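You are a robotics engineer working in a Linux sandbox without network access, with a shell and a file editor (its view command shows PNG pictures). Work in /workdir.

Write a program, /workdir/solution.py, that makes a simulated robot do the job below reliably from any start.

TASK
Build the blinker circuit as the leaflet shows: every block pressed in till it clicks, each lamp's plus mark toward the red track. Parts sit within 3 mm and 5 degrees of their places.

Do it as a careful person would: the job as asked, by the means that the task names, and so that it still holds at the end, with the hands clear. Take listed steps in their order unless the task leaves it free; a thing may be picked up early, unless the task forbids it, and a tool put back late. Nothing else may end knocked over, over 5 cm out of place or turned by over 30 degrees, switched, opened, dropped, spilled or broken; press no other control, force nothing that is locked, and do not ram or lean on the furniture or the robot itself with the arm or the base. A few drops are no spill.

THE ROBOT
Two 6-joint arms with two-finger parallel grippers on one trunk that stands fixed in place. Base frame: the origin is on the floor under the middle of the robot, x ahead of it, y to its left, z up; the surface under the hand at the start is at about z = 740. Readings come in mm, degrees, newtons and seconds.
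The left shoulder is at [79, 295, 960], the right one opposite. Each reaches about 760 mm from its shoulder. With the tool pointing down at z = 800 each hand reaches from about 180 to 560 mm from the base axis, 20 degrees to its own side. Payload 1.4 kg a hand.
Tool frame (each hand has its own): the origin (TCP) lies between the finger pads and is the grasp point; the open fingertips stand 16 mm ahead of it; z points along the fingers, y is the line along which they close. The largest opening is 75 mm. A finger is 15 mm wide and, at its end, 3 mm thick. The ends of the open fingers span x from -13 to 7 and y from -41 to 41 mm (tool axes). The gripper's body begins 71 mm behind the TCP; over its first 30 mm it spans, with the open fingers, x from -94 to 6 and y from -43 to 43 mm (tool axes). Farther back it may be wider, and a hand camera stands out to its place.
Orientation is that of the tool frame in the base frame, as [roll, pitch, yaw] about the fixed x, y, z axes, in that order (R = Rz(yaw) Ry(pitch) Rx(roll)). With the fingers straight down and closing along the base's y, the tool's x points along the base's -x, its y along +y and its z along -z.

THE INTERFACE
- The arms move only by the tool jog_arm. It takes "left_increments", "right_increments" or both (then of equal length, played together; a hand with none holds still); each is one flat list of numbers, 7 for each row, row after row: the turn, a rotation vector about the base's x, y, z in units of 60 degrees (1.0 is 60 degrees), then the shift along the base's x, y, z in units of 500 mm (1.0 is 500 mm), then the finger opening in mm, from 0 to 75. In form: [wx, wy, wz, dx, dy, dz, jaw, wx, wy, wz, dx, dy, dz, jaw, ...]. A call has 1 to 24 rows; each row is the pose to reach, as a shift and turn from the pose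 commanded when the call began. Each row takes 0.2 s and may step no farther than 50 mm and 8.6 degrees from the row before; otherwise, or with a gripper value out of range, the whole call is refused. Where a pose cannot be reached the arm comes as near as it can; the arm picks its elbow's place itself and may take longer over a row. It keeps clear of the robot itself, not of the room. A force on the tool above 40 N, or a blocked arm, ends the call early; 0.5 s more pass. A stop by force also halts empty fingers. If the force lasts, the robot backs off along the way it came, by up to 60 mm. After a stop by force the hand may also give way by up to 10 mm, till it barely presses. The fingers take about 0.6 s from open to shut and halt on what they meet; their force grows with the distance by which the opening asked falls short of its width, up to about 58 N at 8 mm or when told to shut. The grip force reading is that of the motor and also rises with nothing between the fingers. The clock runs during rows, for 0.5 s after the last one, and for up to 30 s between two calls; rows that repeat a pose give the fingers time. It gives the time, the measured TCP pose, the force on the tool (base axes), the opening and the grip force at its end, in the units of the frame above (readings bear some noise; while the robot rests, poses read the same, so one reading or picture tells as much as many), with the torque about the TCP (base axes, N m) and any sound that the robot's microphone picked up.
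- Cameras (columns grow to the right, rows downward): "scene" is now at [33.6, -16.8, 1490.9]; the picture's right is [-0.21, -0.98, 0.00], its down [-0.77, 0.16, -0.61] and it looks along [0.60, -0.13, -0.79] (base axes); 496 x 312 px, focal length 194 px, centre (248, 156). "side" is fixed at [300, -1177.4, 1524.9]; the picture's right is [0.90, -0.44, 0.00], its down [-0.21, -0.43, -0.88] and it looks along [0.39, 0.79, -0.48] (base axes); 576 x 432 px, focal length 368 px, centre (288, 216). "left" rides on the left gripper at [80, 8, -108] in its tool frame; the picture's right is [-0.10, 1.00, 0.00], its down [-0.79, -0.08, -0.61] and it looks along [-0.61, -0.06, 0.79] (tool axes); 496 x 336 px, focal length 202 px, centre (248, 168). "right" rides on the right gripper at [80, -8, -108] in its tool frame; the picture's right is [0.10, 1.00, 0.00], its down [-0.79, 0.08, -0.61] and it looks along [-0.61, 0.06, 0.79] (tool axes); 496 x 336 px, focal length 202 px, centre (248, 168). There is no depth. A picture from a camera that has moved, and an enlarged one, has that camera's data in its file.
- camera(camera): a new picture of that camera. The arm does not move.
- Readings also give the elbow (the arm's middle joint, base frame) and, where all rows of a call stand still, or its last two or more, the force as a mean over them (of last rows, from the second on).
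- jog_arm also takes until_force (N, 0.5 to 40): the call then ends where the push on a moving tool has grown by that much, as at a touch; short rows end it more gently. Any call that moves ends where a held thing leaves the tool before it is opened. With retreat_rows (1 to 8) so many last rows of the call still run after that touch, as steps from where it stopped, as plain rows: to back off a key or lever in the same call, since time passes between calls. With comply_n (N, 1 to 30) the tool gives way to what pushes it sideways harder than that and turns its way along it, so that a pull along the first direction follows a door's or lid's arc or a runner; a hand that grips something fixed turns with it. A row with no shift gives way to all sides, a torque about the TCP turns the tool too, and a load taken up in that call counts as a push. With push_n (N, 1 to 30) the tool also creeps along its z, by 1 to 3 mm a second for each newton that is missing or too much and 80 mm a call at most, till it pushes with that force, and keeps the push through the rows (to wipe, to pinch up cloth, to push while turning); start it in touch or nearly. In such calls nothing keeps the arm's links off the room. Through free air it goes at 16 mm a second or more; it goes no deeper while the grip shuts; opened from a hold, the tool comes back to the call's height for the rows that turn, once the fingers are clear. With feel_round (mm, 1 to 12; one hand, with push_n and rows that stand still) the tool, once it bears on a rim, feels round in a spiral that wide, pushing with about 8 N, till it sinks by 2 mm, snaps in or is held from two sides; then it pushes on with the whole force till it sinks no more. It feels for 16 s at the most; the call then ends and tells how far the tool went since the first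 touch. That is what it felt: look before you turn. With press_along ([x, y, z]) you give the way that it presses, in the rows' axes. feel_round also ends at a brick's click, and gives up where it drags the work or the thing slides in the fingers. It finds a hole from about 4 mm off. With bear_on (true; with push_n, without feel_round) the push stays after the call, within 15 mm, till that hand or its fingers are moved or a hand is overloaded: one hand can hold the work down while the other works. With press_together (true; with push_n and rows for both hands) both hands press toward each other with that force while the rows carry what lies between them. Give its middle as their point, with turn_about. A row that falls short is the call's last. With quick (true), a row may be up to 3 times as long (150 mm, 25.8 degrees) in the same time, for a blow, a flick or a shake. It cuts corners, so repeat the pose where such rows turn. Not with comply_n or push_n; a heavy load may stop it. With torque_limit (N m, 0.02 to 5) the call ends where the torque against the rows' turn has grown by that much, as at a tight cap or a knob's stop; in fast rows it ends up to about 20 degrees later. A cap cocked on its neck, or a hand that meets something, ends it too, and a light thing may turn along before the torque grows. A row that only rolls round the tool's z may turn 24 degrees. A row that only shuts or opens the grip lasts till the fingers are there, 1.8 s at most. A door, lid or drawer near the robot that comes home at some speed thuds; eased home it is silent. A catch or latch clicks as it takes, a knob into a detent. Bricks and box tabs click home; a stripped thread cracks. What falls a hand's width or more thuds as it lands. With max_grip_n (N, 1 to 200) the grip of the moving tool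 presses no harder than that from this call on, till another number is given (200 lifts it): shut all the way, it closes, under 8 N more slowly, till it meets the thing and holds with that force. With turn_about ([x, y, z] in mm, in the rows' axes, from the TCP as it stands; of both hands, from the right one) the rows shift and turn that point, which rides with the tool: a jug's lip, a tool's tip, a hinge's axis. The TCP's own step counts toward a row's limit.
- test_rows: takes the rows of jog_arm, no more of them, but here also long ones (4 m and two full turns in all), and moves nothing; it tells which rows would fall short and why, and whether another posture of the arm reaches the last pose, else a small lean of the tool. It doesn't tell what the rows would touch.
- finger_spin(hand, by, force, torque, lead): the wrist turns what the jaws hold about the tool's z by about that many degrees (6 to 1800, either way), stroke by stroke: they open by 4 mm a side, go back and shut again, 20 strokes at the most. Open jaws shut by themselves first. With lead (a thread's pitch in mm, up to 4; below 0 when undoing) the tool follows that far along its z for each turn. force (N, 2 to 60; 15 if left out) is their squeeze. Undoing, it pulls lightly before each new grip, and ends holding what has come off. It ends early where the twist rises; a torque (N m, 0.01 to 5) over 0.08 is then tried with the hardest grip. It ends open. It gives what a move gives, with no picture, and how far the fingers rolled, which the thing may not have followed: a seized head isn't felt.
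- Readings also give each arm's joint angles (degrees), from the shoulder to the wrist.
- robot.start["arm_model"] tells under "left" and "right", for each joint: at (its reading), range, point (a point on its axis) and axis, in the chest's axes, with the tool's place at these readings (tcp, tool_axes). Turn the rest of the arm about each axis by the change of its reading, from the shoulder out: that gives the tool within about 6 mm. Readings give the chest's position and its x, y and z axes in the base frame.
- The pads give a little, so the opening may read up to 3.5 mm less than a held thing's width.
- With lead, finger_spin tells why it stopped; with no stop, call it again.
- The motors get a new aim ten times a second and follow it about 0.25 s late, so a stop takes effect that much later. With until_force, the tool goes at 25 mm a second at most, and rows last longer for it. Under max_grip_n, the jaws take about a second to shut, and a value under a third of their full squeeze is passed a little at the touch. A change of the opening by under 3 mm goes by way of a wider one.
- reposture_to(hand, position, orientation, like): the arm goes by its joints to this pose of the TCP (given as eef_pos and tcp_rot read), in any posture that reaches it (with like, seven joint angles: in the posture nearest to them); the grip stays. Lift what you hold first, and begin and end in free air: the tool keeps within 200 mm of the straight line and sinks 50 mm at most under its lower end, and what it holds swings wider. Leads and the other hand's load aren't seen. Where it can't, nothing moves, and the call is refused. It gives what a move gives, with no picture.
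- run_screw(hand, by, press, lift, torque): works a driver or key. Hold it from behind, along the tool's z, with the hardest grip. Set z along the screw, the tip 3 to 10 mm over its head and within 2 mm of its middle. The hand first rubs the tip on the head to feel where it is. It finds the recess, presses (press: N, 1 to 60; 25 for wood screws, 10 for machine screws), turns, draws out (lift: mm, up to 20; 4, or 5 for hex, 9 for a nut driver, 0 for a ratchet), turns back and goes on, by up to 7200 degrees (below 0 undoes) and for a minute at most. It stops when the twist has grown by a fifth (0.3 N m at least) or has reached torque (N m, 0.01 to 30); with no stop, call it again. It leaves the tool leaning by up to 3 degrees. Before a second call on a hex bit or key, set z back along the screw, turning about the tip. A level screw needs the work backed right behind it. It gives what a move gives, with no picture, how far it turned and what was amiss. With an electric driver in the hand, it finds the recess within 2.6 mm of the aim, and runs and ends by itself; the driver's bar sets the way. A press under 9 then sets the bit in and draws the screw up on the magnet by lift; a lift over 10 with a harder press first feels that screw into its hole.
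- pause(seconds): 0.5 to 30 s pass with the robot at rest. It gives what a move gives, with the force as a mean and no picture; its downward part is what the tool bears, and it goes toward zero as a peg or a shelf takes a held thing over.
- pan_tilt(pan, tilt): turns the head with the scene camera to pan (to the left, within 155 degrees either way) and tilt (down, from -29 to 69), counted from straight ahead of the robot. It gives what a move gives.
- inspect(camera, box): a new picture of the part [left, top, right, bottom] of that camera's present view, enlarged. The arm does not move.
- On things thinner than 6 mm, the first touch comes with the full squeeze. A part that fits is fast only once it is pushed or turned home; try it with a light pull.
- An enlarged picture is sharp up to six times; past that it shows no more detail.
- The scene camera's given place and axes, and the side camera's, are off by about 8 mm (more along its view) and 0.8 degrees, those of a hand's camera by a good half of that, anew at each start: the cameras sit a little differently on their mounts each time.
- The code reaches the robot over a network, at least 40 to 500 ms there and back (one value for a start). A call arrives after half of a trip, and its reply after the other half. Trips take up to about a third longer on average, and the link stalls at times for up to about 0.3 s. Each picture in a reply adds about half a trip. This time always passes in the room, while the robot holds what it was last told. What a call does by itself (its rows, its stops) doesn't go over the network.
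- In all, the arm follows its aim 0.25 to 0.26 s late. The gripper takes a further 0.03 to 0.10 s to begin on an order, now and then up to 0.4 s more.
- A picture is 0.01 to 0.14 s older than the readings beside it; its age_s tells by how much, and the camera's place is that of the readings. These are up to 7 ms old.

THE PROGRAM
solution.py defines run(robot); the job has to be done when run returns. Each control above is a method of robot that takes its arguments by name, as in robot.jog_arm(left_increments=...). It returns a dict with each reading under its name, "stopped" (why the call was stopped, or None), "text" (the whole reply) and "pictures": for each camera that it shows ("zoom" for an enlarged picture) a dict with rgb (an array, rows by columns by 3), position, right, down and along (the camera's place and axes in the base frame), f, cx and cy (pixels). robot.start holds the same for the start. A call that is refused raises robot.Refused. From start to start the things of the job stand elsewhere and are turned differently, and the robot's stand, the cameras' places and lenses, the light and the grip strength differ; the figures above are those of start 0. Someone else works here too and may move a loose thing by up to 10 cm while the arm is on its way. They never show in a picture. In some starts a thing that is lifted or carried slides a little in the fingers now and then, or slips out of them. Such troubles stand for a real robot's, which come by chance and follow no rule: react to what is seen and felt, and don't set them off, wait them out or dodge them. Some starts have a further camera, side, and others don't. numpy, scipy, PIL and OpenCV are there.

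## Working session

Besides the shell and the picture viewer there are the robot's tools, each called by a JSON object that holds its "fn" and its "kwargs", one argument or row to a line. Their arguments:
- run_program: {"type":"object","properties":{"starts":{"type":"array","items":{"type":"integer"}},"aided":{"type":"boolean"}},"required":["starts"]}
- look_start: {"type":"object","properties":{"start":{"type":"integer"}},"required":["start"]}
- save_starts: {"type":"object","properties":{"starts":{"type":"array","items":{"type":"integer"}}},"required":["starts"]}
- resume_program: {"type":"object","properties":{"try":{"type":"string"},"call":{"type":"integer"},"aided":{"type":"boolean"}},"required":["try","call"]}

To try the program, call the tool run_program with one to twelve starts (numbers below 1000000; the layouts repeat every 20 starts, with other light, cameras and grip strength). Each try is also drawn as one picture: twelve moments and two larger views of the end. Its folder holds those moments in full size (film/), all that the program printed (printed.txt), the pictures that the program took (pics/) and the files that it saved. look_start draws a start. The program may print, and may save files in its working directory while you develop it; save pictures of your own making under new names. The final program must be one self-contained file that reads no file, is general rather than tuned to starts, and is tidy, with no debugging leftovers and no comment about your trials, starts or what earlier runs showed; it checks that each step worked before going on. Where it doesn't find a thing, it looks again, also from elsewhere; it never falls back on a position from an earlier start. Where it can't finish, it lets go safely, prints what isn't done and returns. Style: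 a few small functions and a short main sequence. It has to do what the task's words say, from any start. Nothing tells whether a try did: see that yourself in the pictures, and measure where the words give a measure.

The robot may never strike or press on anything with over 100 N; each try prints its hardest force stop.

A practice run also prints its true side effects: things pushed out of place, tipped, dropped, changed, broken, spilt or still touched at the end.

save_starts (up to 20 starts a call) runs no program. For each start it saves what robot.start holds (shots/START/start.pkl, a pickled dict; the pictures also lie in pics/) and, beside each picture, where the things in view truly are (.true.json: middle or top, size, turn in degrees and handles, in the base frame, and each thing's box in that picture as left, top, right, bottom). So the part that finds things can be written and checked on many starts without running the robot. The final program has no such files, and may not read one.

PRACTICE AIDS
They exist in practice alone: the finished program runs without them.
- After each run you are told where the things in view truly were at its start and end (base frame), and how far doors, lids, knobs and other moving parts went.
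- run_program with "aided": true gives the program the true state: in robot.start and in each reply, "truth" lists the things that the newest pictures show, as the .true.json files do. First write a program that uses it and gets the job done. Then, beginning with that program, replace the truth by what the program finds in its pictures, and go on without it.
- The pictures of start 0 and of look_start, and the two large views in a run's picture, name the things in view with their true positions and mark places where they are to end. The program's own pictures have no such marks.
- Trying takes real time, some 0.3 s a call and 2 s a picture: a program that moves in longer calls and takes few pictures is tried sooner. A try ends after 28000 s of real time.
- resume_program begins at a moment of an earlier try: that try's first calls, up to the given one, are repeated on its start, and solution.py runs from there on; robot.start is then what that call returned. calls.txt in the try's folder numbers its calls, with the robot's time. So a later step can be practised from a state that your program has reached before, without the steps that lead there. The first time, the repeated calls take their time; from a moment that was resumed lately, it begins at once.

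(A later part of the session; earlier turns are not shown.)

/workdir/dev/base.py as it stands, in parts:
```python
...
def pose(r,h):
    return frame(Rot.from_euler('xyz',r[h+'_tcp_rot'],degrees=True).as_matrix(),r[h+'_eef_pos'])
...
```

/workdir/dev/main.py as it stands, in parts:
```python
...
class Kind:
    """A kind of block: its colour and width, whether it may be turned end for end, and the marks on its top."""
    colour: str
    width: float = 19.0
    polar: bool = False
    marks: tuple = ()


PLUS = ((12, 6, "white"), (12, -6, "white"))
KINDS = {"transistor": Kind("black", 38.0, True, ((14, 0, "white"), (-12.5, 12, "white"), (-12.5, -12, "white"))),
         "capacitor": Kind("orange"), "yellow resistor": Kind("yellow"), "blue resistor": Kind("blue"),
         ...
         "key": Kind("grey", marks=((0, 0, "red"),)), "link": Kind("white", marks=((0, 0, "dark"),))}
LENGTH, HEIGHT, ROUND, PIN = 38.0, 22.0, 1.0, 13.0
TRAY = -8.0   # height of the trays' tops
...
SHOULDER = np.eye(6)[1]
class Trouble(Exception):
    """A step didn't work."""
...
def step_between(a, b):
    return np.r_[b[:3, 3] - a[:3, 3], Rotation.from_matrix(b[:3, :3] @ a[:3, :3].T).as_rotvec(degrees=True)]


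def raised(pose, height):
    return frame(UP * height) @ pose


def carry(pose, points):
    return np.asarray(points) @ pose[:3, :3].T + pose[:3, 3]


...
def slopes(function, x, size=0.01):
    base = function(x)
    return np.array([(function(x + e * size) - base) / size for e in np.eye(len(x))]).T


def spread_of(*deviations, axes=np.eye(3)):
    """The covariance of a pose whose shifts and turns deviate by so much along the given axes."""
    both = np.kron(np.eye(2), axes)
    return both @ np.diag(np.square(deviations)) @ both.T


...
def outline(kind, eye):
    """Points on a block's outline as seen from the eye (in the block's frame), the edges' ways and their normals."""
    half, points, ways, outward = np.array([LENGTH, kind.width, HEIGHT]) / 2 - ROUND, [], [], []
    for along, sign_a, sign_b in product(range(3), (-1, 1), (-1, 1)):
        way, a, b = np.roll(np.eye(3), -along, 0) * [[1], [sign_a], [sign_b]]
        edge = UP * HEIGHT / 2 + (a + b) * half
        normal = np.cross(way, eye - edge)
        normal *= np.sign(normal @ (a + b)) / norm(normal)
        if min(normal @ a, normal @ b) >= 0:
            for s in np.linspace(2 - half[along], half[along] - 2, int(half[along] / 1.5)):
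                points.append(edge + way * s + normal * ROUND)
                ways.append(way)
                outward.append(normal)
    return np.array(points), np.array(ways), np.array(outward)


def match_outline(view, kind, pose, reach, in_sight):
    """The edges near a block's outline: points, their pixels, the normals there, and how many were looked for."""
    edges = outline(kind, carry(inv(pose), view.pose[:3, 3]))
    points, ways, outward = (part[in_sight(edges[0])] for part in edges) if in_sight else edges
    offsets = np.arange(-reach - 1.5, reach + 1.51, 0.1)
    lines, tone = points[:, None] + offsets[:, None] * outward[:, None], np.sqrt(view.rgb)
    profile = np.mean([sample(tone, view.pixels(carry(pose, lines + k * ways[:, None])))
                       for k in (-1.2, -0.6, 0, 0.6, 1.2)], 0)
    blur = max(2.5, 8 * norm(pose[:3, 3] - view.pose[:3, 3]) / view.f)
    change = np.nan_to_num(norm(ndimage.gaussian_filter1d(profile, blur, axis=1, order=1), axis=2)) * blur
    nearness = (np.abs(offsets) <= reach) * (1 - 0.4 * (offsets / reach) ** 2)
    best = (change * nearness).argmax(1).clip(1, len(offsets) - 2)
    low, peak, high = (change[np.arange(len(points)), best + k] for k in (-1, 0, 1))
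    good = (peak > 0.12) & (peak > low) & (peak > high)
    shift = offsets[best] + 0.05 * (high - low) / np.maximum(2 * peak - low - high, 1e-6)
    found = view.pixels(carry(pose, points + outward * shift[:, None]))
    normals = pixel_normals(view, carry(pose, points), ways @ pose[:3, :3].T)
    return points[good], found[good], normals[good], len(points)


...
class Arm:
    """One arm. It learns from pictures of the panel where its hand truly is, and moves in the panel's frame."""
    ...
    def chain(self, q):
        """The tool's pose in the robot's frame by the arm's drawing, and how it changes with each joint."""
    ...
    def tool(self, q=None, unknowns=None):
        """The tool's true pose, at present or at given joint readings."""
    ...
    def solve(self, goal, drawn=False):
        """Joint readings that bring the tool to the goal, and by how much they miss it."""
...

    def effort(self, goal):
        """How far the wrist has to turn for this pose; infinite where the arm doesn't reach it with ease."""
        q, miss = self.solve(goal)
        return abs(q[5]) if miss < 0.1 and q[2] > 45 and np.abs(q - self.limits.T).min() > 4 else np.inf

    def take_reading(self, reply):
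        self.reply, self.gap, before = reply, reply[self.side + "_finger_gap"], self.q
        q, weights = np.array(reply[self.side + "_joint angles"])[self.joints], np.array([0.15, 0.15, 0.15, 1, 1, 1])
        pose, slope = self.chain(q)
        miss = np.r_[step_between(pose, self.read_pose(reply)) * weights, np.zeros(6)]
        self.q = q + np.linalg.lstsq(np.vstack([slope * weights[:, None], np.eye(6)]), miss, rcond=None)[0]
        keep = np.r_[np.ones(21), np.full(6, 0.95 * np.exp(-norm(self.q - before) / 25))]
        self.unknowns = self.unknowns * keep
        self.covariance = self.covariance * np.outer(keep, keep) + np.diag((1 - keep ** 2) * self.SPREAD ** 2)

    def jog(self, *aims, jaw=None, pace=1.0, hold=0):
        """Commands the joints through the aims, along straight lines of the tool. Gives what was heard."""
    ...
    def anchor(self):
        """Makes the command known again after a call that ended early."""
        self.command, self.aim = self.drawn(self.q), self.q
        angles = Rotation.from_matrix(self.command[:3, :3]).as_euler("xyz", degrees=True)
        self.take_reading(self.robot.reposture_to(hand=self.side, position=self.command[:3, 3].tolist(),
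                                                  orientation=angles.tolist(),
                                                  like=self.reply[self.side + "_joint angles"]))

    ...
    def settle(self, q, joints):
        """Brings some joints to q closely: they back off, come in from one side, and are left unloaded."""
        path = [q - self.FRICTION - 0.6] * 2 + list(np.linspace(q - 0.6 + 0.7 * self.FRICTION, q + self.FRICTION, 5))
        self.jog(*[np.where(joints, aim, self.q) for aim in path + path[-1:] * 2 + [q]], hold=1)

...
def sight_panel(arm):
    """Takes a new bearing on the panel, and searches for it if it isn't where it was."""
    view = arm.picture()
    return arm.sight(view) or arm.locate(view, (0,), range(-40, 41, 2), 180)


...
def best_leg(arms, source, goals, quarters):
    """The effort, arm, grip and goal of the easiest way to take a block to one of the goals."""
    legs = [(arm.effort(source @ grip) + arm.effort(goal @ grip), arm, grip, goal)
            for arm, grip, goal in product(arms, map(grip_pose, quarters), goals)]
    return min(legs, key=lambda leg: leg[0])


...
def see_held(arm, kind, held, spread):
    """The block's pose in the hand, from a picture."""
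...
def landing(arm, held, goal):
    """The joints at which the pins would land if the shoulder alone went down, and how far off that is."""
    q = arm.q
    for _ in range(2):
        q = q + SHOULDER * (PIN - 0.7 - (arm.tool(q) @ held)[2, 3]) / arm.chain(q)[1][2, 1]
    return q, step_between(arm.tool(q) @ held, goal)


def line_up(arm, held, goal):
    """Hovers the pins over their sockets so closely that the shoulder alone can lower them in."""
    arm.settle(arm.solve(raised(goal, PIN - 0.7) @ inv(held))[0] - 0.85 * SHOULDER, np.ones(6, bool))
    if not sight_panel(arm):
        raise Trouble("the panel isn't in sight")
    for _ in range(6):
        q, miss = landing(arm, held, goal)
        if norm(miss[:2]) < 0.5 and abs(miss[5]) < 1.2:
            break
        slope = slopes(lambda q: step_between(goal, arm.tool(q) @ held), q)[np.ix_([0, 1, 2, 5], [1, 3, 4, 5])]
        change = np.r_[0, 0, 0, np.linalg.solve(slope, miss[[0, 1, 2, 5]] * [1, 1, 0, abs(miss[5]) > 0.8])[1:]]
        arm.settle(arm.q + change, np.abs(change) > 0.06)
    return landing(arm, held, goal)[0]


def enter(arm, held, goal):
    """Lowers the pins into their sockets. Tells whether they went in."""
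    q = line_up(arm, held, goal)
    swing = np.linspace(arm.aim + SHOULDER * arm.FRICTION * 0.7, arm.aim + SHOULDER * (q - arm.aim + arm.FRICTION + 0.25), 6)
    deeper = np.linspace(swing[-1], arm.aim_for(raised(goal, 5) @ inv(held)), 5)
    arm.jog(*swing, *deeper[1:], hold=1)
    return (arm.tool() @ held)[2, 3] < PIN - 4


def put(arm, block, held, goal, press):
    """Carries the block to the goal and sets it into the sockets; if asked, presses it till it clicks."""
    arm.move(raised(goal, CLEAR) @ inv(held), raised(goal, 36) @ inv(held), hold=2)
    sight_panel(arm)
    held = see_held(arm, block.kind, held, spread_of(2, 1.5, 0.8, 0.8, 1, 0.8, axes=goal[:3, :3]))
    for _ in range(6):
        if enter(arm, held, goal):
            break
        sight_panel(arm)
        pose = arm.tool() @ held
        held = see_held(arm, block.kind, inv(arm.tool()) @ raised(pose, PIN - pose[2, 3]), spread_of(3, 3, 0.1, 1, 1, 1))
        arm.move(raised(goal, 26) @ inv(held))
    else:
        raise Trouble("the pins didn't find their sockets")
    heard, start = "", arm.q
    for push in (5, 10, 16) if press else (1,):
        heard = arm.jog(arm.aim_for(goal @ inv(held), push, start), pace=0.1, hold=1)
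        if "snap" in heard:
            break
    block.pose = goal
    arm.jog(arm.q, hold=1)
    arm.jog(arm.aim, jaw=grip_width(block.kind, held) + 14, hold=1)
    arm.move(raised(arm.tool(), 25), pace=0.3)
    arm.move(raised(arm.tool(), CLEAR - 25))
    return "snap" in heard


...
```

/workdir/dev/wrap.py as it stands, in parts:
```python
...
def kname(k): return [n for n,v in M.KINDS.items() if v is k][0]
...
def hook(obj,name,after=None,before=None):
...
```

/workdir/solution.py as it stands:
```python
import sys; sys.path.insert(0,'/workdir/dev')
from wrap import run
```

View /workdir/pics/m.png

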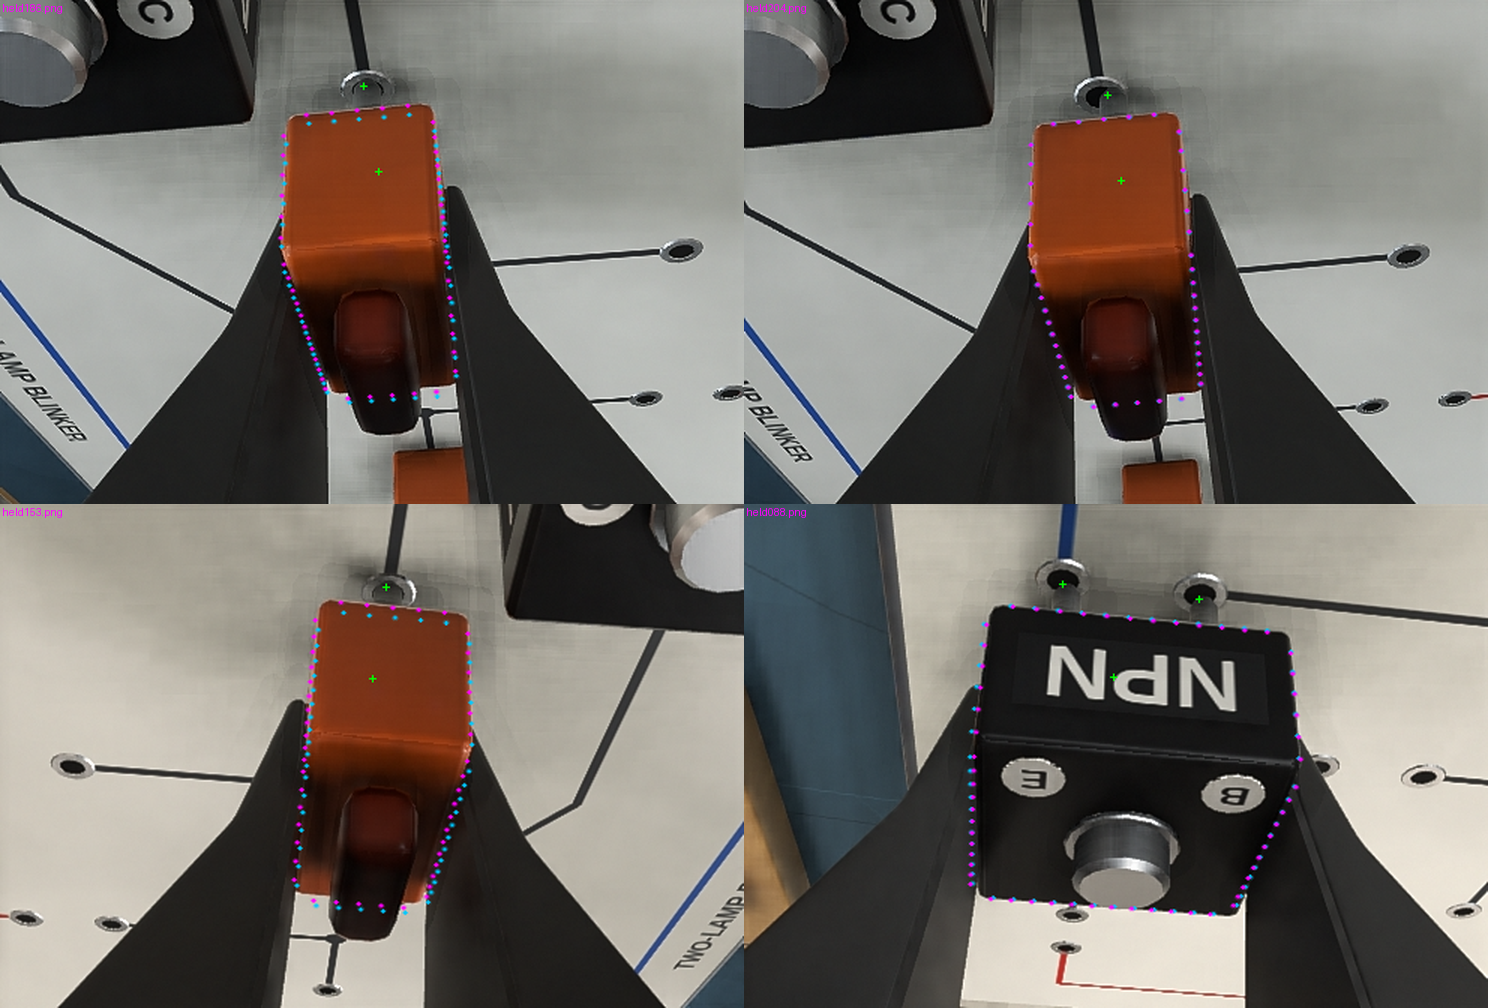

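```bash
cd /workdir; ls shots shots/0 shots/0/pics; python3 - <<'E'
import json,glob
for f in glob.glob('shots/0/pics/*scene.true.json')+glob.glob('shots/0/*scene.true.json'):
    d=json.load(open(f))
    for t in (d if isinstance(d,list) else d.get('things',d)):
        print(t)
E
```

```text
shots:
0
1
10
11
12
13
14
15
16
17
18
19
2
3
4
5
6
7
8
9

shots/0:
pics
start.pkl

shots/0/pics:
000_left.json
000_left.png
000_left.true.json
000_right.json
000_right.png
000_right.true.json
000_scene.json
000_scene.png
000_scene.true.json
000_side.json
000_side.png
000_side.true.json
{'name': 'transistor block', 'centre': [496.0, 215.0, 774.0], 'size': [38.0, 38.0, 42.0], 'yaw': -90.0, 'tilt': 0, 'foot_top_z': [753.0, 795.0], 'box': [165, 177, 176, 189]}
{'name': 'transistor block', 'centre': [336.0, -321.0, 774.0], 'size': [38.0, 38.0, 42.0], 'yaw': 0.0, 'tilt': 0, 'foot_top_z': [753.0, 795.0], 'box': [297, 189, 310, 201]}
{'name': 'capacitor block', 'centre': [336.0, 215.0, 776.0], 'size': [38.0, 19.0, 46.0], 'yaw': -90.0, 'tilt': 0, 'foot_top_z': [753.0, 799.0], 'box': [162, 215, 174, 224]}
{'name': 'capacitor block', 'centre': [496.0, -321.0, 776.0], 'size': [38.0, 19.0, 46.0], 'yaw': -90.0, 'tilt': 0, 'foot_top_z': [753.0, 799.0], 'box': [286, 160, 295, 167]}
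{'name': 'yellow resistor block', 'centre': [416.0, -255.0, 773.0], 'size': [19.0, 38.0, 40.0], 'yaw': -90.0, 'tilt': 0, 'foot_top_z': [753.0, 793.0], 'box': [279, 175, 286, 186]}
{'name': 'yellow resistor block', 'centre': [336.0, 281.0, 773.0], 'size': [19.0, 38.0, 40.0], 'yaw': 0.0, 'tilt': 0, 'foot_top_z': [753.0, 793.0], 'box': [143, 219, 156, 227]}
{'name': 'blue resistor block', 'centre': [416.0, 281.0, 773.0], 'size': [19.0, 38.0, 40.0], 'yaw': -90.0, 'tilt': 0, 'foot_top_z': [753.0, 793.0], 'box': [148, 197, 156, 209]}
{'name': 'blue resistor block', 'centre': [496.0, -255.0, 773.0], 'size': [19.0, 38.0, 40.0], 'yaw': 0.0, 'tilt': 0, 'foot_top_z': [753.0, 793.0], 'box': [272, 162, 281, 169]}
{'name': 'red lamp block', 'centre': [416.0, -321.0, 776.0], 'size': [19.0, 38.0, 46.0], 'yaw': -90.0, 'tilt': 0, 'foot_top_z': [753.0, 799.0], 'box': [293, 173, 300, 183]}
{'name': 'green lamp block', 'centre': [416.0, 215.0, 776.0], 'size': [19.0, 38.0, 46.0], 'yaw': 0.0, 'tilt': 0, 'foot_top_z': [753.0, 799.0], 'box': [163, 196, 175, 204]}
{'name': 'key block', 'centre': [336.0, -255.0, 774.0], 'size': [38.0, 19.0, 43.0], 'yaw': -90.0, 'tilt': 0, 'foot_top_z': [753.0, 796.0], 'box': [282, 193, 293, 201]}
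{'name': 'bridge block', 'centre': [496.0, 281.0, 770.0], 'size': [38.0, 19.0, 35.0], 'yaw': -90.0, 'tilt': 0, 'foot_top_z': [753.0, 788.0]}
{'name': 'socket panel', 'centre': [426.0, -20.0, 762.0], 'size': [340.0, 225.0, 24.0], 'yaw': -90.0, 'tilt': 0, 'foot_top_z': [750.0, 774.0], 'box': [186, 167, 268, 224]}
{'name': 'blue work board', 'centre': [416.0, -20.0, 753.0], 'size': [720.0, 310.0, 26.0], 'yaw': -90.0, 'tilt': 0, 'foot_top_z': [740.0, 766.0], 'box': [134, 154, 322, 250]}
{'name': 'red banana plug', 'centre': [520.0, 360.0, 746.0], 'size': [12.0, 12.0, 54.0], 'yaw': 94.0, 'tilt': 90, 'foot_top_z': [740.0, 752.0]}
{'name': 'red banana plug', 'centre': [520.0, 400.0, 746.0], 'size': [12.0, 12.0, 54.0], 'yaw': 117.0, 'tilt': 90, 'foot_top_z': [740.0, 752.0]}
```

```bash
cd /workdir; cat > dev/t5.py <<'E'
import sys,pickle; sys.path.insert(0,'/workdir/dev')
from main import *
vs={v[1]:v for v in pickle.load(open('runs/017_start8/views.pkl','rb')) if v[0]=='held'}
ims=[]
for i in (204,180):
    im=vs[i][2].rgb[20:310,160:340,::-1].astype(np.uint8)
    ims.append(cv2.resize(im,None,fx=3.6,fy=3.6,interpolation=cv2.INTER_CUBIC))
cv2.imwrite('pics/m.png',np.hstack(ims))
v=vs[204]; print(v[2].f, carry(inv(v[5]),v[2].pose[:3,3]))
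E
python3 dev/t5.py
```

```text
687.3 [115.9823743   -7.99936838  93.20875188]
```

View /workdir/pics/m.png

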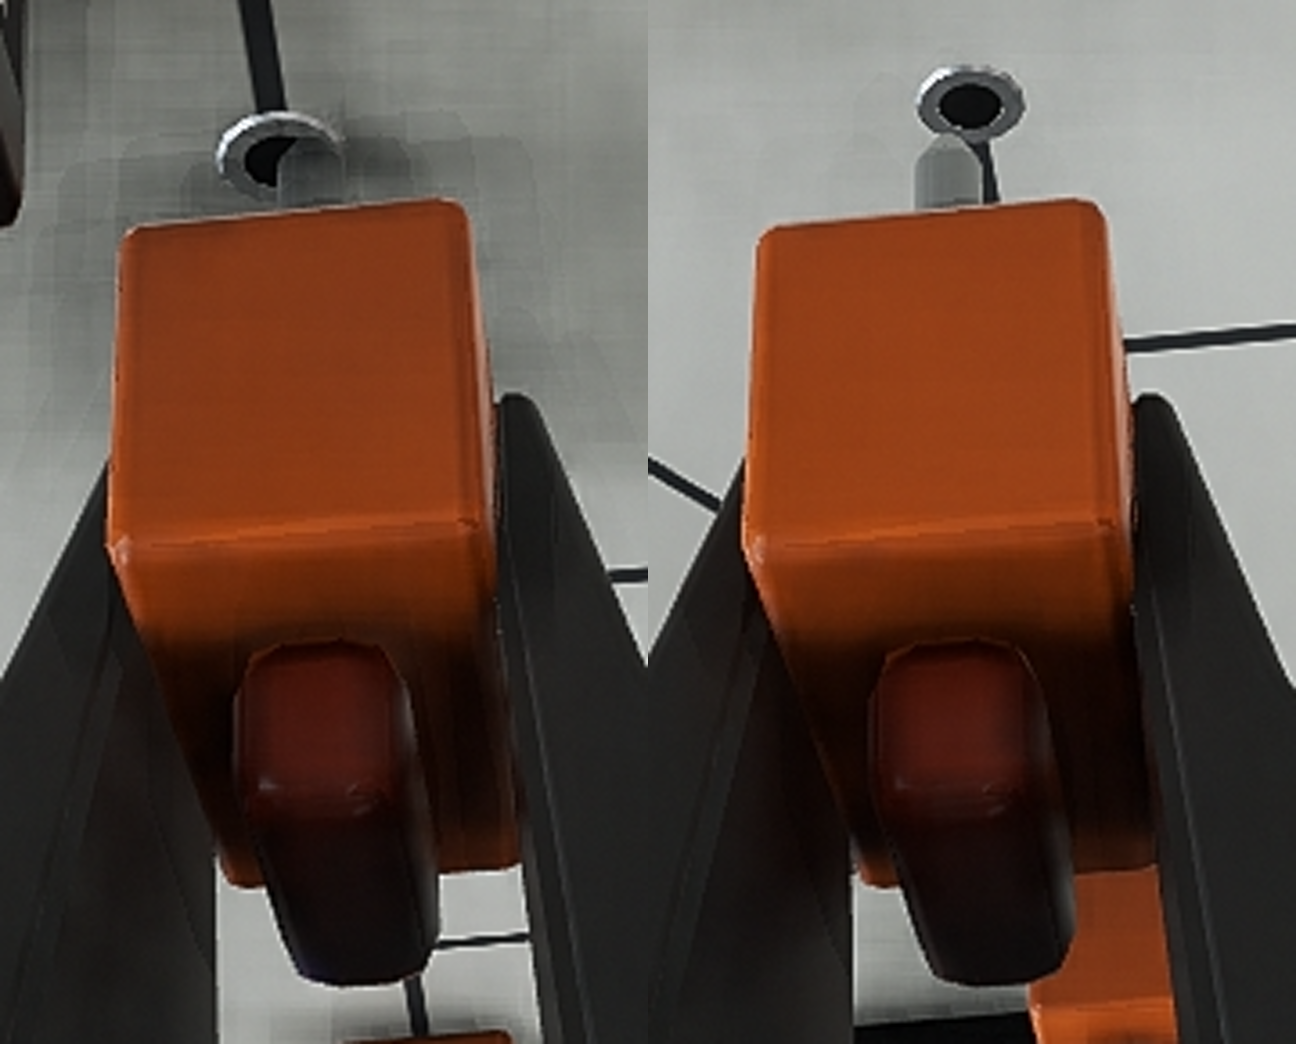

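```bash
cd /workdir; for r in 010_start8 011_start8 012_start8 013_start8 014_start8 015_start8 016_start8; do echo "=== $r"; wc -l runs/$r/solution.py; head -c 900 runs/$r/printed.txt; done; sed -n 1,60p runs/014_start8/solution.py
```

```text
=== 010_start8
12 runs/010_start8/solution.py
up [433.6, 71.7, 792.3] [-6.7, 2.0, 24.8] [-7.88, 2.65, 24.45] [] ([435.0, 75.0, 781.0], [761.0, 801.0])
up [433.8, 71.9, 792.4] [-7.2, 2.2, 21.7] [-6.98, 2.3, 22.54] [] ([435.0, 74.0, 781.0], [761.0, 801.0])
up [433.8, 71.9, 792.7] [-4.9, 1.1, 20.2] [-4.85, 1.47, 20.49] [] ([435.0, 74.0, 781.0], [761.0, 801.0])
up [433.8, 71.7, 793.0] [-4.7, 1.2, 19.4] [-5.15, 1.95, 18.31] [] ([435.0, 74.0, 781.0], [761.0, 801.0])
up [433.8, 71.7, 793.4] [-3.6, 1.3, 15.5] [-3.44, 0.6, 15.78] [] ([435.0, 74.0, 781.0], [761.0, 801.0])
up [433.9, 71.9, 793.9] [-2.2, 0.0, 12.3] [-2.53, 0.49, 13.5] [] ([435.0, 74.0, 781.0], [761.0, 801.0])
up [434.0, 71.9, 794.2] [-2.6, -0.2, 9.3] [-1.8, 0.11, 10.8] [] ([435.0, 74.0, 781.0], [761.0, 801.0])
up [433.6, 71.9, 794.5] [-3.0, 0.9, 8.9] [-2.07, 0.48, 8.82] [] ([435.0, 74.0, 781.0], [761.0, 801.0])
down [433.6, 72.1, 794.2] [-2.7, 0.6, 9.6] [-2.77, 0.56, 9.32] [] (=== 011_start8
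14 runs/011_start8/solution.py
up [433.8, 72.3, 795.3] [-1.45, -0.15, 2.95] [] ([435.0, 75.0, 781.0], 761.0)
up [433.7, 72.4, 795.6] [-1.3, 0.44, 0.08] [] ([434.0, 75.0, 781.0], 761.0)
up [433.1, 72.5, 796.0] [-0.97, 0.21, -1.29] [] ([434.0, 75.0, 781.0], 761.0)
up [433.1, 72.6, 796.4] [-0.49, -0.13, -2.42] [] ([434.0, 75.0, 781.0], 761.0)
up [433.2, 72.8, 797.5] [0.13, -0.22, -3.51] [] ([434.0, 75.0, 782.0], 762.0)
up [433.1, 72.9, 800.4] [1.21, -0.75, -3.87] [] ([434.0, 75.0, 785.0], 765.0)
up [433.3, 72.9, 804.3] [0.81, -0.63, -4.18] [] ([434.0, 75.0, 789.0], 769.0)
down [433.3, 72.9, 804.3] [0.99, -0.8, -2.88] [] ([434.0, 75.0, 789.0], 769.0)
down [433.3, 72.8, 804.1] [1.01, -1.3, -1.4] [] ([434.0, 75.0, 789.0], 769.0)
down [433.3, 72.8, 803.9] [1.47, -1.53, -0.32] [] ([434.0, 75.0, 789.0], 769.0)
down [433.5, 72.6, 803.6] [1.44, -1.52, 0.71] [] ([434.0, 75.0, 789.0], 769.0)
down [433.8, 72.3, 803.0] [1.24, -1.3, === 012_start8
18 runs/012_start8/solution.py
up 144.9 [426.7, 77.5, 834.3] [0.15, -0.41, -2.55] [] ([427.0, 80.0, 819.0], 798.0, -90.0, 2)
go 147.7 [466.0, -9.0, 855.1] [-6.96, 5.74, -0.64] [] ([468.0, -6.0, 840.0], 819.0, -90.0, 0)
go 149.5 [466.2, -15.0, 821.2] [0.58, 0.3, 1.84] [] ([469.0, -11.0, 806.0], 785.0, -90.0, 1)
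go 151.3 [463.6, -13.8, 813.2] [1.49, -0.51, 1.99] [] ([466.0, -9.0, 798.0], 777.0, -90.0, 0)
go 153.1 [463.4, -13.8, 813.0] [0.97, -0.08, 1.49] [] ([466.0, -9.0, 797.0], 777.0, -90.0, 0)
go 154.9 [462.8, -14.3, 813.1] [-2.83, 3.34, 0.33] [] ([466.0, -10.0, 797.0], 777.0, -90.0, 0)
go 156.8 [461.4, -13.7, 812.8] [-3.73, 4.04, -0.62] [] ([464.0, -9.0, 797.0], 777.0, -90.0, 0)
feel 175.4 [465.2, -15.2, 808.6] [-1.14, 0.36, 8.84] ['the left tool went since the first touch: [1.1, 0.4, 0.3]'] ([469.0, -12.0, 795.0], 772.0, -90.0, 6)
down 176.8 [465.6, -15.8, 808.1] [0.08, -0.08, 11.73] [] ([470.0, -13.0, 795.0], 772.=== 013_start8
13 runs/013_start8/solution.py
orque: [0.0, 0.0, -0.04]
right_finger_gap: 75.0
right_finger_force: 0.1
right_joint angles: [-25.1, 5.8, 0.0, 100.8, 74.1, 90.2, -24.4]
right_elbow: [103.2, -320.3, 1226.6]
chest position: [0.1, -0.0, 960.0]
chest axes: [[1.0, 0.0, 0.0], [0.0, 1.0, 0.0], [0.0, 0.0, 1.0]]
head pan, tilt: [-5.0, 60.2]
Traceback (most recent call last):
  File "solution.py", line 13, in run
    print([t['centre'] for t in r['truth'] if 'blue' in t['name']])
                                ~^^^^^^^^^
KeyError: 'truth'
=== 014_start8
23 runs/014_start8/solution.py
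1.5 1 u [0.16 0.84 0.4  0.59 0.77 0.59] sd [0.11 0.25 0.44 0.26 0.08 0.15] relax [-0.06  0.01  0.01  0.   -0.07  0.02] j2 [ 0.02  0.98  0.01 -0.01  0.01  0.01] [0.01 0.23 0.03 0.02 0.01 0.01]
1.5 4 u [0.25 0.97 0.71 0.62 0.72 0.48] sd [0.07 0.13 0.2  0.18 0.17 0.19] relax [-0.08  0.07 -0.04  0.09 -0.06 -0.06] j2 [ 0.01  0.95  0.06 -0.07 -0.01  0.02] [0.03 0.12 0.04 0.02 0.01 0.  ]
0.6 1 u [0.37 1.03 0.56 0.71 0.82 0.61] sd [0.12 0.16 0.2  0.19 0.06 0.14] relax [-0.08  0.07 -0.01  0.03 -0.04 -0.03] j2 [ 0.03  0.95  0.03 -0.05  0.02  0.02] [0.05 0.07 0.04 0.04 0.07 0.05]
0.6 4 u [0.4  1.03 0.59 0.71 0.78 0.54] sd [0.08 0.08 0.18 0.1  0.08 0.17] relax [-0.08  0.11  0.    0.01 -0.07 -0.05] j2 [ 0.    1.    0.01 -0.    0.   -0.  ] [0.02 0.15 0.01 0.01 0.02 0.01]
3 8 u [0.32 1.02 0.64 0.56 0.71 0.53] sd [0.08 0.14 0.2  0.21 0.08 0.17] relax [-0.11  0.05  0.02 -0.03 -0.04 -0.05] j2 [ 0.02  1.14=== 015_start8
40 runs/015_start8/solution.py
off [  1.63   3.51 -15.76] [1.06 1.18 0.54]
miss [ 0.94  1.02 -0.    0.02  0.1  -0.04] 0.3024786428837515
miss [ 0.35 -0.26 -0.   -0.1   0.1  -0.18] 0.28178619797588783
tip [463.6  -13.65 808.16] [-2.88, 2.0, 1.65] [] [466.0, -10.0, 793.0] 773.0 -90.0 0
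4 [464.13 -13.84 796.21] [2.49, -1.44, 6.51] ['heard: snap'] [466.0, -10.0, 781.0] 761.0 -90.0 0
8 [463.85 -13.67 795.18] [3.09, -2.43, 10.54] [] [466.0, -10.0, 781.0] 761.0 -90.0 0
12 [462.9  -13.89 794.07] [0.23, 0.09, 13.35] [] [466.0, -10.0, 781.0] 761.0 -90.0 0
16 [462.49 -13.71 793.46] [0.64, -0.89, 17.38] [] [466.0, -10.0, 781.0] 761.0 -90.0 0
20 [461.23 -12.53 791.42] [-0.41, -0.44, 20.39] [] [466.0, -10.0, 781.0] 761.0 -90.0 0
25 [459.82 -10.91 788.96] [-1.64, 0.31, 25.31] [] [466.0, -10.0, 781.0] 761.0 -90.0 0
30 [457.96  -9.54 783.51] [1.65, -2.17, 28.11] [] [466.0, -10.0, 781.0] 761.0 -90.0 0
35 [463.8  -13.99 796.  ] None ['s=== 016_start8
2 runs/016_start8/solution.py
^^
  File "/workdir/dev/wrap.py", line 35, in g
    try: r=f(*a,**k)
           ~^^^^^^^^
  File "/workdir/dev/main.py", line 618, in plan
    goals = [target] if blocks[0].kind.polar else [target, target @ upright(0, 0, 0, 180)]
                        ~~~~~~^^^
IndexError: list index out of range

snaps 1 misses 0 troubles 0
import sys; sys.path.insert(0,'/workdir/dev')
from ex import *
def path(a,aims):
    rows=[]
    for q in aims:
        s=step_between(a.command,a.chain(q)[0]); rows+=[*(s[3:]/60),*(s[:3]/500),a.jaw]
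    r=a.robot.jog_arm(**{a.side+'_increments':[float(x) for x in rows]})
    a.aim=aims[-1]; a.command=a.chain(a.aim)[0]; a.take_reading(r); return r
def run(robot):
    class R: start=pickle.load(open('/workdir/runs/009_start8/log.pkl','rb'))[0][2]
    a=Arm(R,'left'); a.robot=robot; a.jaw=0
    r=robot.jog_arm(left_increments=[0,0,0,0,0,30/500,0]+[0,0,0,0,0,60/500,0]*3+[0,0,0,0,0,90/500,0]+[0,0,0,0,0,120/500,0]*3); a.take_reading(r)
    a.anchor(); q0=a.q.copy(); D=[]; rng=np.random.default_rng(0)
    s=np.array([1,1,1,1,1,1.])
    for back,n in ((1.5,1),(1.5,4),(0.6,1),(0.6,4),(3,8)):
        U=[];V=[];W=[]
        for i in range(8):
            q=q0+rng.uniform(-.4,.4,6); b=q-s*(a.FRICTION+back); f=q+s*a.FRICTION; m=q-s*(back-a.FRICTION*0.7)
            path(a,[(a.aim+b)/2,b,b,m]+[m+(f-m)*k/n for k in range(1,n+1)]+[f]*2); U.append(a.aim-a.q); q1=a.q.copy()
            if i<3:
                path(a,[a.q*[1,0,1,1,1,1]+a.aim*[0,1,0,0,0,0]]*2); V.append(a.q-q1); q1=a.q.copy()
                path(a,[a.aim+np.array([0,.4*k,0,0,0,0]) for k in (1,2,3,3)]); W.append(a.q-q1)
        print(back,n,'u',np.mean(U,0),'sd',np.std(U,0),'relax',np.mean(V,0),'j2',np.mean(W,0),np.std(W,0))
```

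```bash
cd /workdir; cat > solution.py <<'E'
import sys,pickle; sys.path.insert(0,'/workdir/dev')
from main import *
np.set_printoptions(precision=2,suppress=True,linewidth=200)
def run(robot):
    class R: start=pickle.load(open('/workdir/runs/009_start8/log.pkl','rb'))[0][2]
    a=Arm(R,'left'); a.robot=robot; a.jaw=0
    r=robot.jog_arm(left_increments=[0,0,0,0,0,30/500,0]+[0,0,0,0,0,60/500,0]*3+[0,0,0,0,0,90/500,0]+[0,0,0,0,0,120/500,0]*3); a.take_reading(r)
    a.anchor(); q0=a.q.copy(); rng=np.random.default_rng(0)
    print('lever',norm(a.chain(q0)[1][:3],axis=0))
    s=np.array([0,0,0,1,1,0.]); out=[]
    for sign in (1,-1):
        q=a.q.copy(); out=[]
        for k in range(22):
            a.jog(q+sign*s*(0.4+0.05*k)); out.append((a.q-q)[3:5])
        print(np.array(out).T)
    s=np.ones(6)
    for amps,rep in ((np.arange(1.5,0.5,-0.1),2),(np.arange(1.9,0.6,-0.07),1),(np.arange(1.45,0.7,-0.07),2)):
        U=[]
        for i in range(8):
            q=q0+rng.uniform(-.4,.4,6); path=[]
            for k,A in enumerate(amps): path+=[q+a.FRICTION*A*(-1)**k]*rep
            a.jog(*path,q); U.append(a.aim-a.q)
        print(len(path),'u',np.mean(U,0),'sd',np.std(U,0))
E
```

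```text
(no output)
```

{"fn": "resume_program", "kwargs": {
  "try": "009_start8",
  "call": 135
}}

```text
start 8: the program ran to its end; ended at 316 s after 78 calls; force stops 0; side effects: bl r3 is still touched; picture: runs/018_start8/film.png
truly, at the start (base frame, mm): transistor block middle [496.0, 215.0, 774.0], turned -90.0 degrees; transistor block middle [336.0, -321.0, 774.0], turned 0.0 degrees; capacitor block middle [336.0, 215.0, 776.0], turned -90.0 degrees; capacitor block middle [496.0, -321.0, 776.0], turned -90.0 degrees; yellow resistor block middle [416.0, -255.0, 773.0], turned -90.0 degrees; yellow resistor block middle [336.0, 281.0, 773.0], turned 0.0 degrees; blue resistor block middle [416.0, 281.0, 773.0], turned -90.0 degrees; blue resistor block middle [496.0, -255.0, 773.0], turned 0.0 degrees; red lamp block middle [416.0, -321.0, 776.0], turned -90.0 degrees; green lamp block middle [416.0, 215.0, 776.0], turned 0.0 degrees; key block middle [336.0, -255.0, 774.0], turned -90.0 degrees; bridge block middle [496.0, 281.0, 770.0], turned -90.0 degrees; knurled nut middle [519.0, -445.0, 757.0], turned 180.0 degrees; socket panel middle [426.0, -20.0, 762.0], turned -90.0 degrees; blue work board middle [416.0, -20.0, 753.0], turned -90.0 degrees; red banana plug middle [520.0, 360.0, 746.0], turned 94.0 degrees
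truly, at the end (base frame, mm): transistor block middle [496.0, 215.0, 774.0], turned -90.0 degrees; transistor block middle [336.0, -321.0, 774.0], turned 0.0 degrees; capacitor block middle [336.0, 215.0, 776.0], turned -90.0 degrees; capacitor block middle [496.0, -321.0, 776.0], turned -90.0 degrees; yellow resistor block middle [416.0, -255.0, 773.0], turned -90.0 degrees; yellow resistor block middle [336.0, 281.0, 773.0], turned 0.0 degrees; blue resistor block middle [426.0, 79.0, 834.0], turned -91.0 degrees; blue resistor block middle [496.0, -255.0, 773.0], turned 0.0 degrees; red lamp block middle [416.0, -321.0, 776.0], turned -90.0 degrees; green lamp block middle [416.0, 215.0, 776.0], turned 0.0 degrees; key block middle [336.0, -255.0, 774.0], turned -90.0 degrees; bridge block middle [496.0, 281.0, 770.0], turned -90.0 degrees; socket panel middle [426.0, -20.0, 762.0], turned -90.0 degrees; blue work board middle [416.0, -20.0, 753.0], turned -90.0 degrees; knurled nut middle [519.0, -445.0, 757.0], turned 180.0 degrees; blinker leaflet middle [711.0, -84.0, 873.0], turned -97.0 degrees
lever [7.54 7.44 7.44 4.27 2.93 0.77]
[[ 0.   -0.03 -0.02 -0.01  0.2   0.48  0.51  0.51  0.51  0.51  0.51  0.51  0.52  0.52  0.52  0.52  0.52  0.94  0.93  0.93  0.93  0.93]
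 [ 0.05  0.05  0.05  0.05  0.08  0.1   0.1   0.1   0.11  0.11  0.11  0.11  0.32  0.32  0.32  0.36  0.36  0.28  0.41  0.4   0.4   0.4 ]]
[[ 0.01 -0.   -0.   -0.   -0.02 -0.02 -0.03 -0.04 -0.13 -0.13 -0.13 -0.13 -0.13 -0.13 -0.13 -0.13 -0.19 -0.31 -0.31 -0.78 -0.8  -0.8 ]
 [-0.11 -0.11 -0.11 -0.11 -0.08 -0.08 -0.08 -0.12 -0.21 -0.21 -0.21 -0.21 -0.21 -0.21 -0.21 -0.21 -0.3  -0.32 -0.32 -0.71 -0.75 -0.79]]
20 u [-0.04 -0.35 -0.03 -0.08  0.03 -0.08] sd [0.1  0.17 0.22 0.13 0.04 0.14]
19 u [-0.01 -0.18 -0.31 -0.13  0.   -0.1 ] sd [0.05 0.19 0.16 0.11 0.06 0.06]
22 u [ 0.01 -0.17 -0.23 -0.2   0.06 -0.  ] sd [0.08 0.14 0.18 0.14 0.04 0.06]
```

```bash
cd /workdir; cp dev/main.py dev/main_v1.py; python3 - <<'E'
import re
s=open('dev/main.py').read()
def rep(a,b,n=1):
    global s
    assert s.count(a)>=1,a
    s=s.replace(a,b)
rep("width: float = 19.0","width: float = 18.6")
rep('Kind("black", 38.0,','Kind("black", 37.6,')
rep("LENGTH, HEIGHT, ROUND, PIN = 38.0, 22.0, 1.0, 13.0","LENGTH, HEIGHT, ROUND, PIN = 37.6, 22.0, 1.2, 13.0")
rep("np.linspace(2 - half[along], half[along] - 2, int(half[along] / 1.5))","np.linspace(0.8 - half[along], half[along] - 0.8, int(half[along] * 1.4))")
rep("for k in (-1.2, -0.6, 0, 0.6, 1.2)], 0)","for k in (-0.6, -0.3, 0, 0.3, 0.6)], 0)")
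a=s.index("    def effort(self, goal):"); b=s.index("    def take_reading")
s=s[:a]+'''    def effort(self, *goals):
        """How far the wrist has to turn for these poses; infinite where the arm doesn't reach one with ease."""
        rolls = [0]
        for q, miss in map(self.solve, goals):
            if miss > 0.1 or q[2] < 45 or np.abs(q - self.limits.T).min() < 4:
                return np.inf
            rolls.append(q[5])
        return np.abs(rolls).sum() + np.abs(np.diff(rolls[1:])).sum() / 2

'''+s[b:]
rep("arm.effort(source @ grip) + arm.effort(goal @ grip)","arm.effort(source @ grip, goal @ grip)")
a=s.index("def line_up"); b=s.index("def enter")
s=s[:a]+'''def line_up(arm, held, goal):
    """Hovers the pins over their sockets so closely that the shoulder alone can lower them in."""
    arm.settle(arm.solve(raised(goal, PIN - 0.7) @ inv(held))[0] - 0.85 * SHOULDER, np.ones(6, bool))
    bias = np.zeros(6)
    for tries in range(12):
        if not sight_panel(arm):
            raise Trouble("the panel isn't in sight")
        q, miss = landing(arm, held, goal)
        if norm(miss[:2]) + 0.1 * abs(miss[5]) < 0.45 + 0.03 * tries:
            break
        slope = slopes(lambda q: step_between(goal, arm.tool(q) @ held), q)[np.ix_([0, 1, 2, 5], [1, 3, 4, 5])]
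        change = np.r_[0, 0, 0, np.linalg.solve(slope, miss[[0, 1, 2, 5]] * [1, 1, 0, abs(miss[5]) > 0.8])[1:]]
        joints, wanted = np.abs(change) > [9, 9, 9, 0.06, 0.08, 0.6], arm.q + change
        if not joints.any():
            break
        arm.settle(wanted + bias, joints)
        bias += 0.5 * joints * (wanted - arm.q)
    return landing(arm, held, goal)[0]


'''+s[b:]
rep("    for _ in range(6):\n        if enter","    for _ in range(12):\n        if enter")
rep("        held = see_held(arm, block.kind, inv(arm.tool()) @ raised(pose, PIN - pose[2, 3]), spread_of(3, 3, 0.1, 1, 1, 1))",
"""        pose = raised(pose, -carry(pose, [(-9.5, 0, -PIN), (9.5, 0, -PIN)])[:, 2].min())
        held = see_held(arm, block.kind, inv(arm.tool()) @ pose, spread_of(3, 3, 0.15, 1, 1, 1))""")
rep("    block.pose = goal\n","    block.pose = goal\n    seated(arm, block, held, goal, heard)\n")
rep("def put(arm","def seated(*a):\n    pass\n\n\ndef put(arm")
open('dev/main.py','w').write(s)
E
cat > dev/extra.py <<'E'
import pickle, copy
import numpy as np
VIEWS=[]; ATT=[]; SET=[]
def install(M,W):
    seen=set()
    def keep(r,b,view,kind,floor,*a,**k):
        if id(view) not in seen or not VIEWS or VIEWS[-1][2] is not view: VIEWS.append(('find',len(W.R.log)-1,view,W.kname(kind),floor)); seen.add(id(view))
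    W.hook(M,'find_blocks',keep)
    def keep2(r,b,view,kind,exp,spread,in_sight=None,*a,**k):
        if in_sight: VIEWS.append(('held',len(W.R.log)-1,view,W.kname(kind),exp,r[0]))
    W.hook(M,'fit_block',keep2)
    def st(r,b,arm,q,joints,*a,**k):
        SET.append((len(W.R.log)-1,arm.side,q.copy(),joints.copy(),b,arm.q.copy()))
    W.hook(M.Arm,'settle',st,lambda arm,*a,**k:arm.q.copy())
    def lu(r,b,arm,held,goal,*a):
        ATT.append(dict(i=len(W.R.log)-1,side=arm.side,land=arm.tool(r),hover=arm.tool(),held=held,goal=goal,q=r,calls=len(W.R.log)-b))
    W.hook(M,'line_up',lu,lambda *a:len(W.R.log))
    def en(r,b,arm,held,goal,*a): ATT[-1].update(ok=r,end=arm.tool(),qend=arm.q.copy())
    W.hook(M,'enter',en)
    def seated(arm,block,held,goal,heard):
        arm.jog(arm.q,hold=1); M.sight_panel(arm)
        h=M.see_held(arm,block.kind,M.inv(arm.tool())@goal,M.spread_of(2,2,2,1,1,1))
        VIEWS.append(('seat',len(W.R.log)-1,VIEWS[-1][2],W.kname(block.kind),goal,arm.tool(),'snap' in heard))
        true=M.inv(arm.tool())@goal
        for t in ATT:
            if 'true' not in t:
                t['true']=true; t['kind']=W.kname(block.kind)
                W.T('   post',t['ok'],'thought',M.step_between(goal,t['land']@t['held'])[:2],'held err',M.step_between(goal,goal@M.inv(true)@t['held']))
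    if hasattr(M,'seated'): M.seated=seated
def save(): pickle.dump(VIEWS,open('views.pkl','wb')); pickle.dump((ATT,SET),open('att.pkl','wb'))
E
printf "import sys; sys.path.insert(0,'/workdir/dev')\nfrom wrap import run\n" > solution.py; python3 -c "
import sys; sys.path.insert(0,'dev'); import main"
```

```text
(no output)
```

{"fn": "run_program", "kwargs": {
  "starts": [21,22],
  "aided": true
}}

```text
start 21: the program ran to its end; ended at 798 s after 506 calls; force stops 0; side effects: none; picture: runs/019_start21/film.png
truly, at the start (base frame, mm): transistor block middle [496.0, 215.0, 774.0], turned -90.0 degrees; transistor block middle [336.0, -321.0, 774.0], turned 0.0 degrees; capacitor block middle [336.0, 215.0, 776.0], turned -90.0 degrees; capacitor block middle [496.0, -321.0, 776.0], turned -90.0 degrees; yellow resistor block middle [416.0, -255.0, 773.0], turned -90.0 degrees; yellow resistor block middle [336.0, 281.0, 773.0], turned 0.0 degrees; blue resistor block middle [416.0, 281.0, 773.0], turned -90.0 degrees; blue resistor block middle [496.0, -255.0, 773.0], turned 0.0 degrees; red lamp block middle [416.0, -321.0, 776.0], turned -90.0 degrees; green lamp block middle [416.0, 215.0, 776.0], turned 0.0 degrees; key block middle [336.0, -255.0, 774.0], turned -90.0 degrees; bridge block middle [496.0, 281.0, 770.0], turned -90.0 degrees; socket panel middle [426.0, -20.0, 762.0], turned -90.0 degrees; blue work board middle [416.0, -20.0, 753.0], turned -90.0 degrees; red banana plug middle [520.0, 360.0, 746.0], turned 94.0 degrees; red banana plug middle [520.0, 400.0, 746.0], turned 117.0 degrees
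truly, at the end (base frame, mm): transistor block middle [376.0, 75.0, 782.0], turned -90.0 degrees; transistor block middle [376.0, -155.0, 782.0], turned -90.0 degrees; capacitor block middle [406.0, 28.0, 784.0], turned -91.0 degrees; capacitor block middle [406.0, -108.0, 784.0], turned -90.0 degrees; yellow resistor block middle [434.0, -155.0, 781.0], turned -89.0 degrees; yellow resistor block middle [434.0, 75.0, 781.0], turned 90.0 degrees; blue resistor block middle [466.0, -10.0, 781.0], turned -90.0 degrees; blue resistor block middle [466.0, -70.0, 781.0], turned 90.0 degrees; red lamp block middle [484.0, 75.0, 784.0], turned -90.0 degrees; green lamp block middle [484.0, -155.0, 784.0], turned -90.0 degrees; key block middle [336.0, -255.0, 774.0], turned -90.0 degrees; bridge block middle [496.0, 281.0, 770.0], turned -90.0 degrees; socket panel middle [426.0, -20.0, 762.0], turned -90.0 degrees; blue work board middle [416.0, -20.0, 753.0], turned -90.0 degrees; knurled nut middle [519.0, -445.0, 757.0], turned 180.0 degrees; red patch lead middle [670.0, 380.0, 742.0]
p), goal, last) or last:
                       ~~~~^^^^^^^^^^^^^^^^^^
  File "/workdir/dev/wrap.py", line 35, in g
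    try: r=f(*a,**k)
           ~^^^^^^^^
  File "/workdir/dev/main.py", line 651, in pick
    raise Trouble("the block isn't where it was")
main.Trouble: the block isn't where it was

snaps 10 misses 6 troubles 1

start 22: the program ran to its end; ended at 282 s after 164 calls; force stops 0; side effects: none; picture: runs/019_start22/film.png
truly, at the start (base frame, mm): transistor block middle [496.0, 215.0, 774.0], turned -90.0 degrees; transistor block middle [336.0, -321.0, 774.0], turned 0.0 degrees; capacitor block middle [336.0, 215.0, 776.0], turned -90.0 degrees; capacitor block middle [496.0, -321.0, 776.0], turned -90.0 degrees; yellow resistor block middle [416.0, -255.0, 773.0], turned -90.0 degrees; yellow resistor block middle [336.0, 281.0, 773.0], turned 0.0 degrees; blue resistor block middle [416.0, 281.0, 773.0], turned -90.0 degrees; blue resistor block middle [496.0, -255.0, 773.0], turned 0.0 degrees; red lamp block middle [416.0, -321.0, 776.0], turned -90.0 degrees; green lamp block middle [416.0, 215.0, 776.0], turned 0.0 degrees; key block middle [336.0, -255.0, 774.0], turned -90.0 degrees; bridge block middle [496.0, 281.0, 770.0], turned -90.0 degrees; socket panel middle [426.0, -20.0, 762.0], turned -90.0 degrees; blue work board middle [416.0, -20.0, 753.0], turned -90.0 degrees; red banana plug middle [520.0, 360.0, 746.0], turned 94.0 degrees; red banana plug middle [520.0, 400.0, 746.0], turned 117.0 degrees
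truly, at the end (base frame, mm): transistor block middle [376.0, 75.0, 782.0], turned -90.0 degrees; transistor block middle [376.0, -155.0, 782.0], turned -90.0 degrees; capacitor block middle [406.0, 28.0, 784.0], turned -90.0 degrees; capacitor block middle [406.0, -108.0, 784.0], turned -91.0 degrees; yellow resistor block middle [416.0, -255.0, 773.0], turned -90.0 degrees; yellow resistor block middle [336.0, 281.0, 773.0], turned 0.0 degrees; blue resistor block middle [416.0, 281.0, 773.0], turned -90.0 degrees; blue resistor block middle [496.0, -255.0, 773.0], turned 0.0 degrees; red lamp block middle [416.0, -321.0, 776.0], turned -90.0 degrees; green lamp block middle [416.0, 215.0, 776.0], turned 0.0 degrees; key block middle [336.0, -255.0, 774.0], turned -90.0 degrees; bridge block middle [496.0, 281.0, 770.0], turned -90.0 degrees; socket panel middle [426.0, -20.0, 762.0], turned -90.0 degrees; blue work board middle [416.0, -20.0, 753.0], turned -90.0 degrees; knurled nut middle [519.0, -445.0, 757.0], turned -180.0 degrees; red banana plug middle [520.0, 360.0, 746.0], turned 94.0 degrees
p), goal, last) or last:
                       ~~~~^^^^^^^^^^^^^^^^^^
  File "/workdir/dev/wrap.py", line 35, in g
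    try: r=f(*a,**k)
           ~^^^^^^^^
  File "/workdir/dev/main.py", line 651, in pick
    raise Trouble("the block isn't where it was")
main.Trouble: the block isn't where it was

snaps 4 misses 1 troubles 1
```

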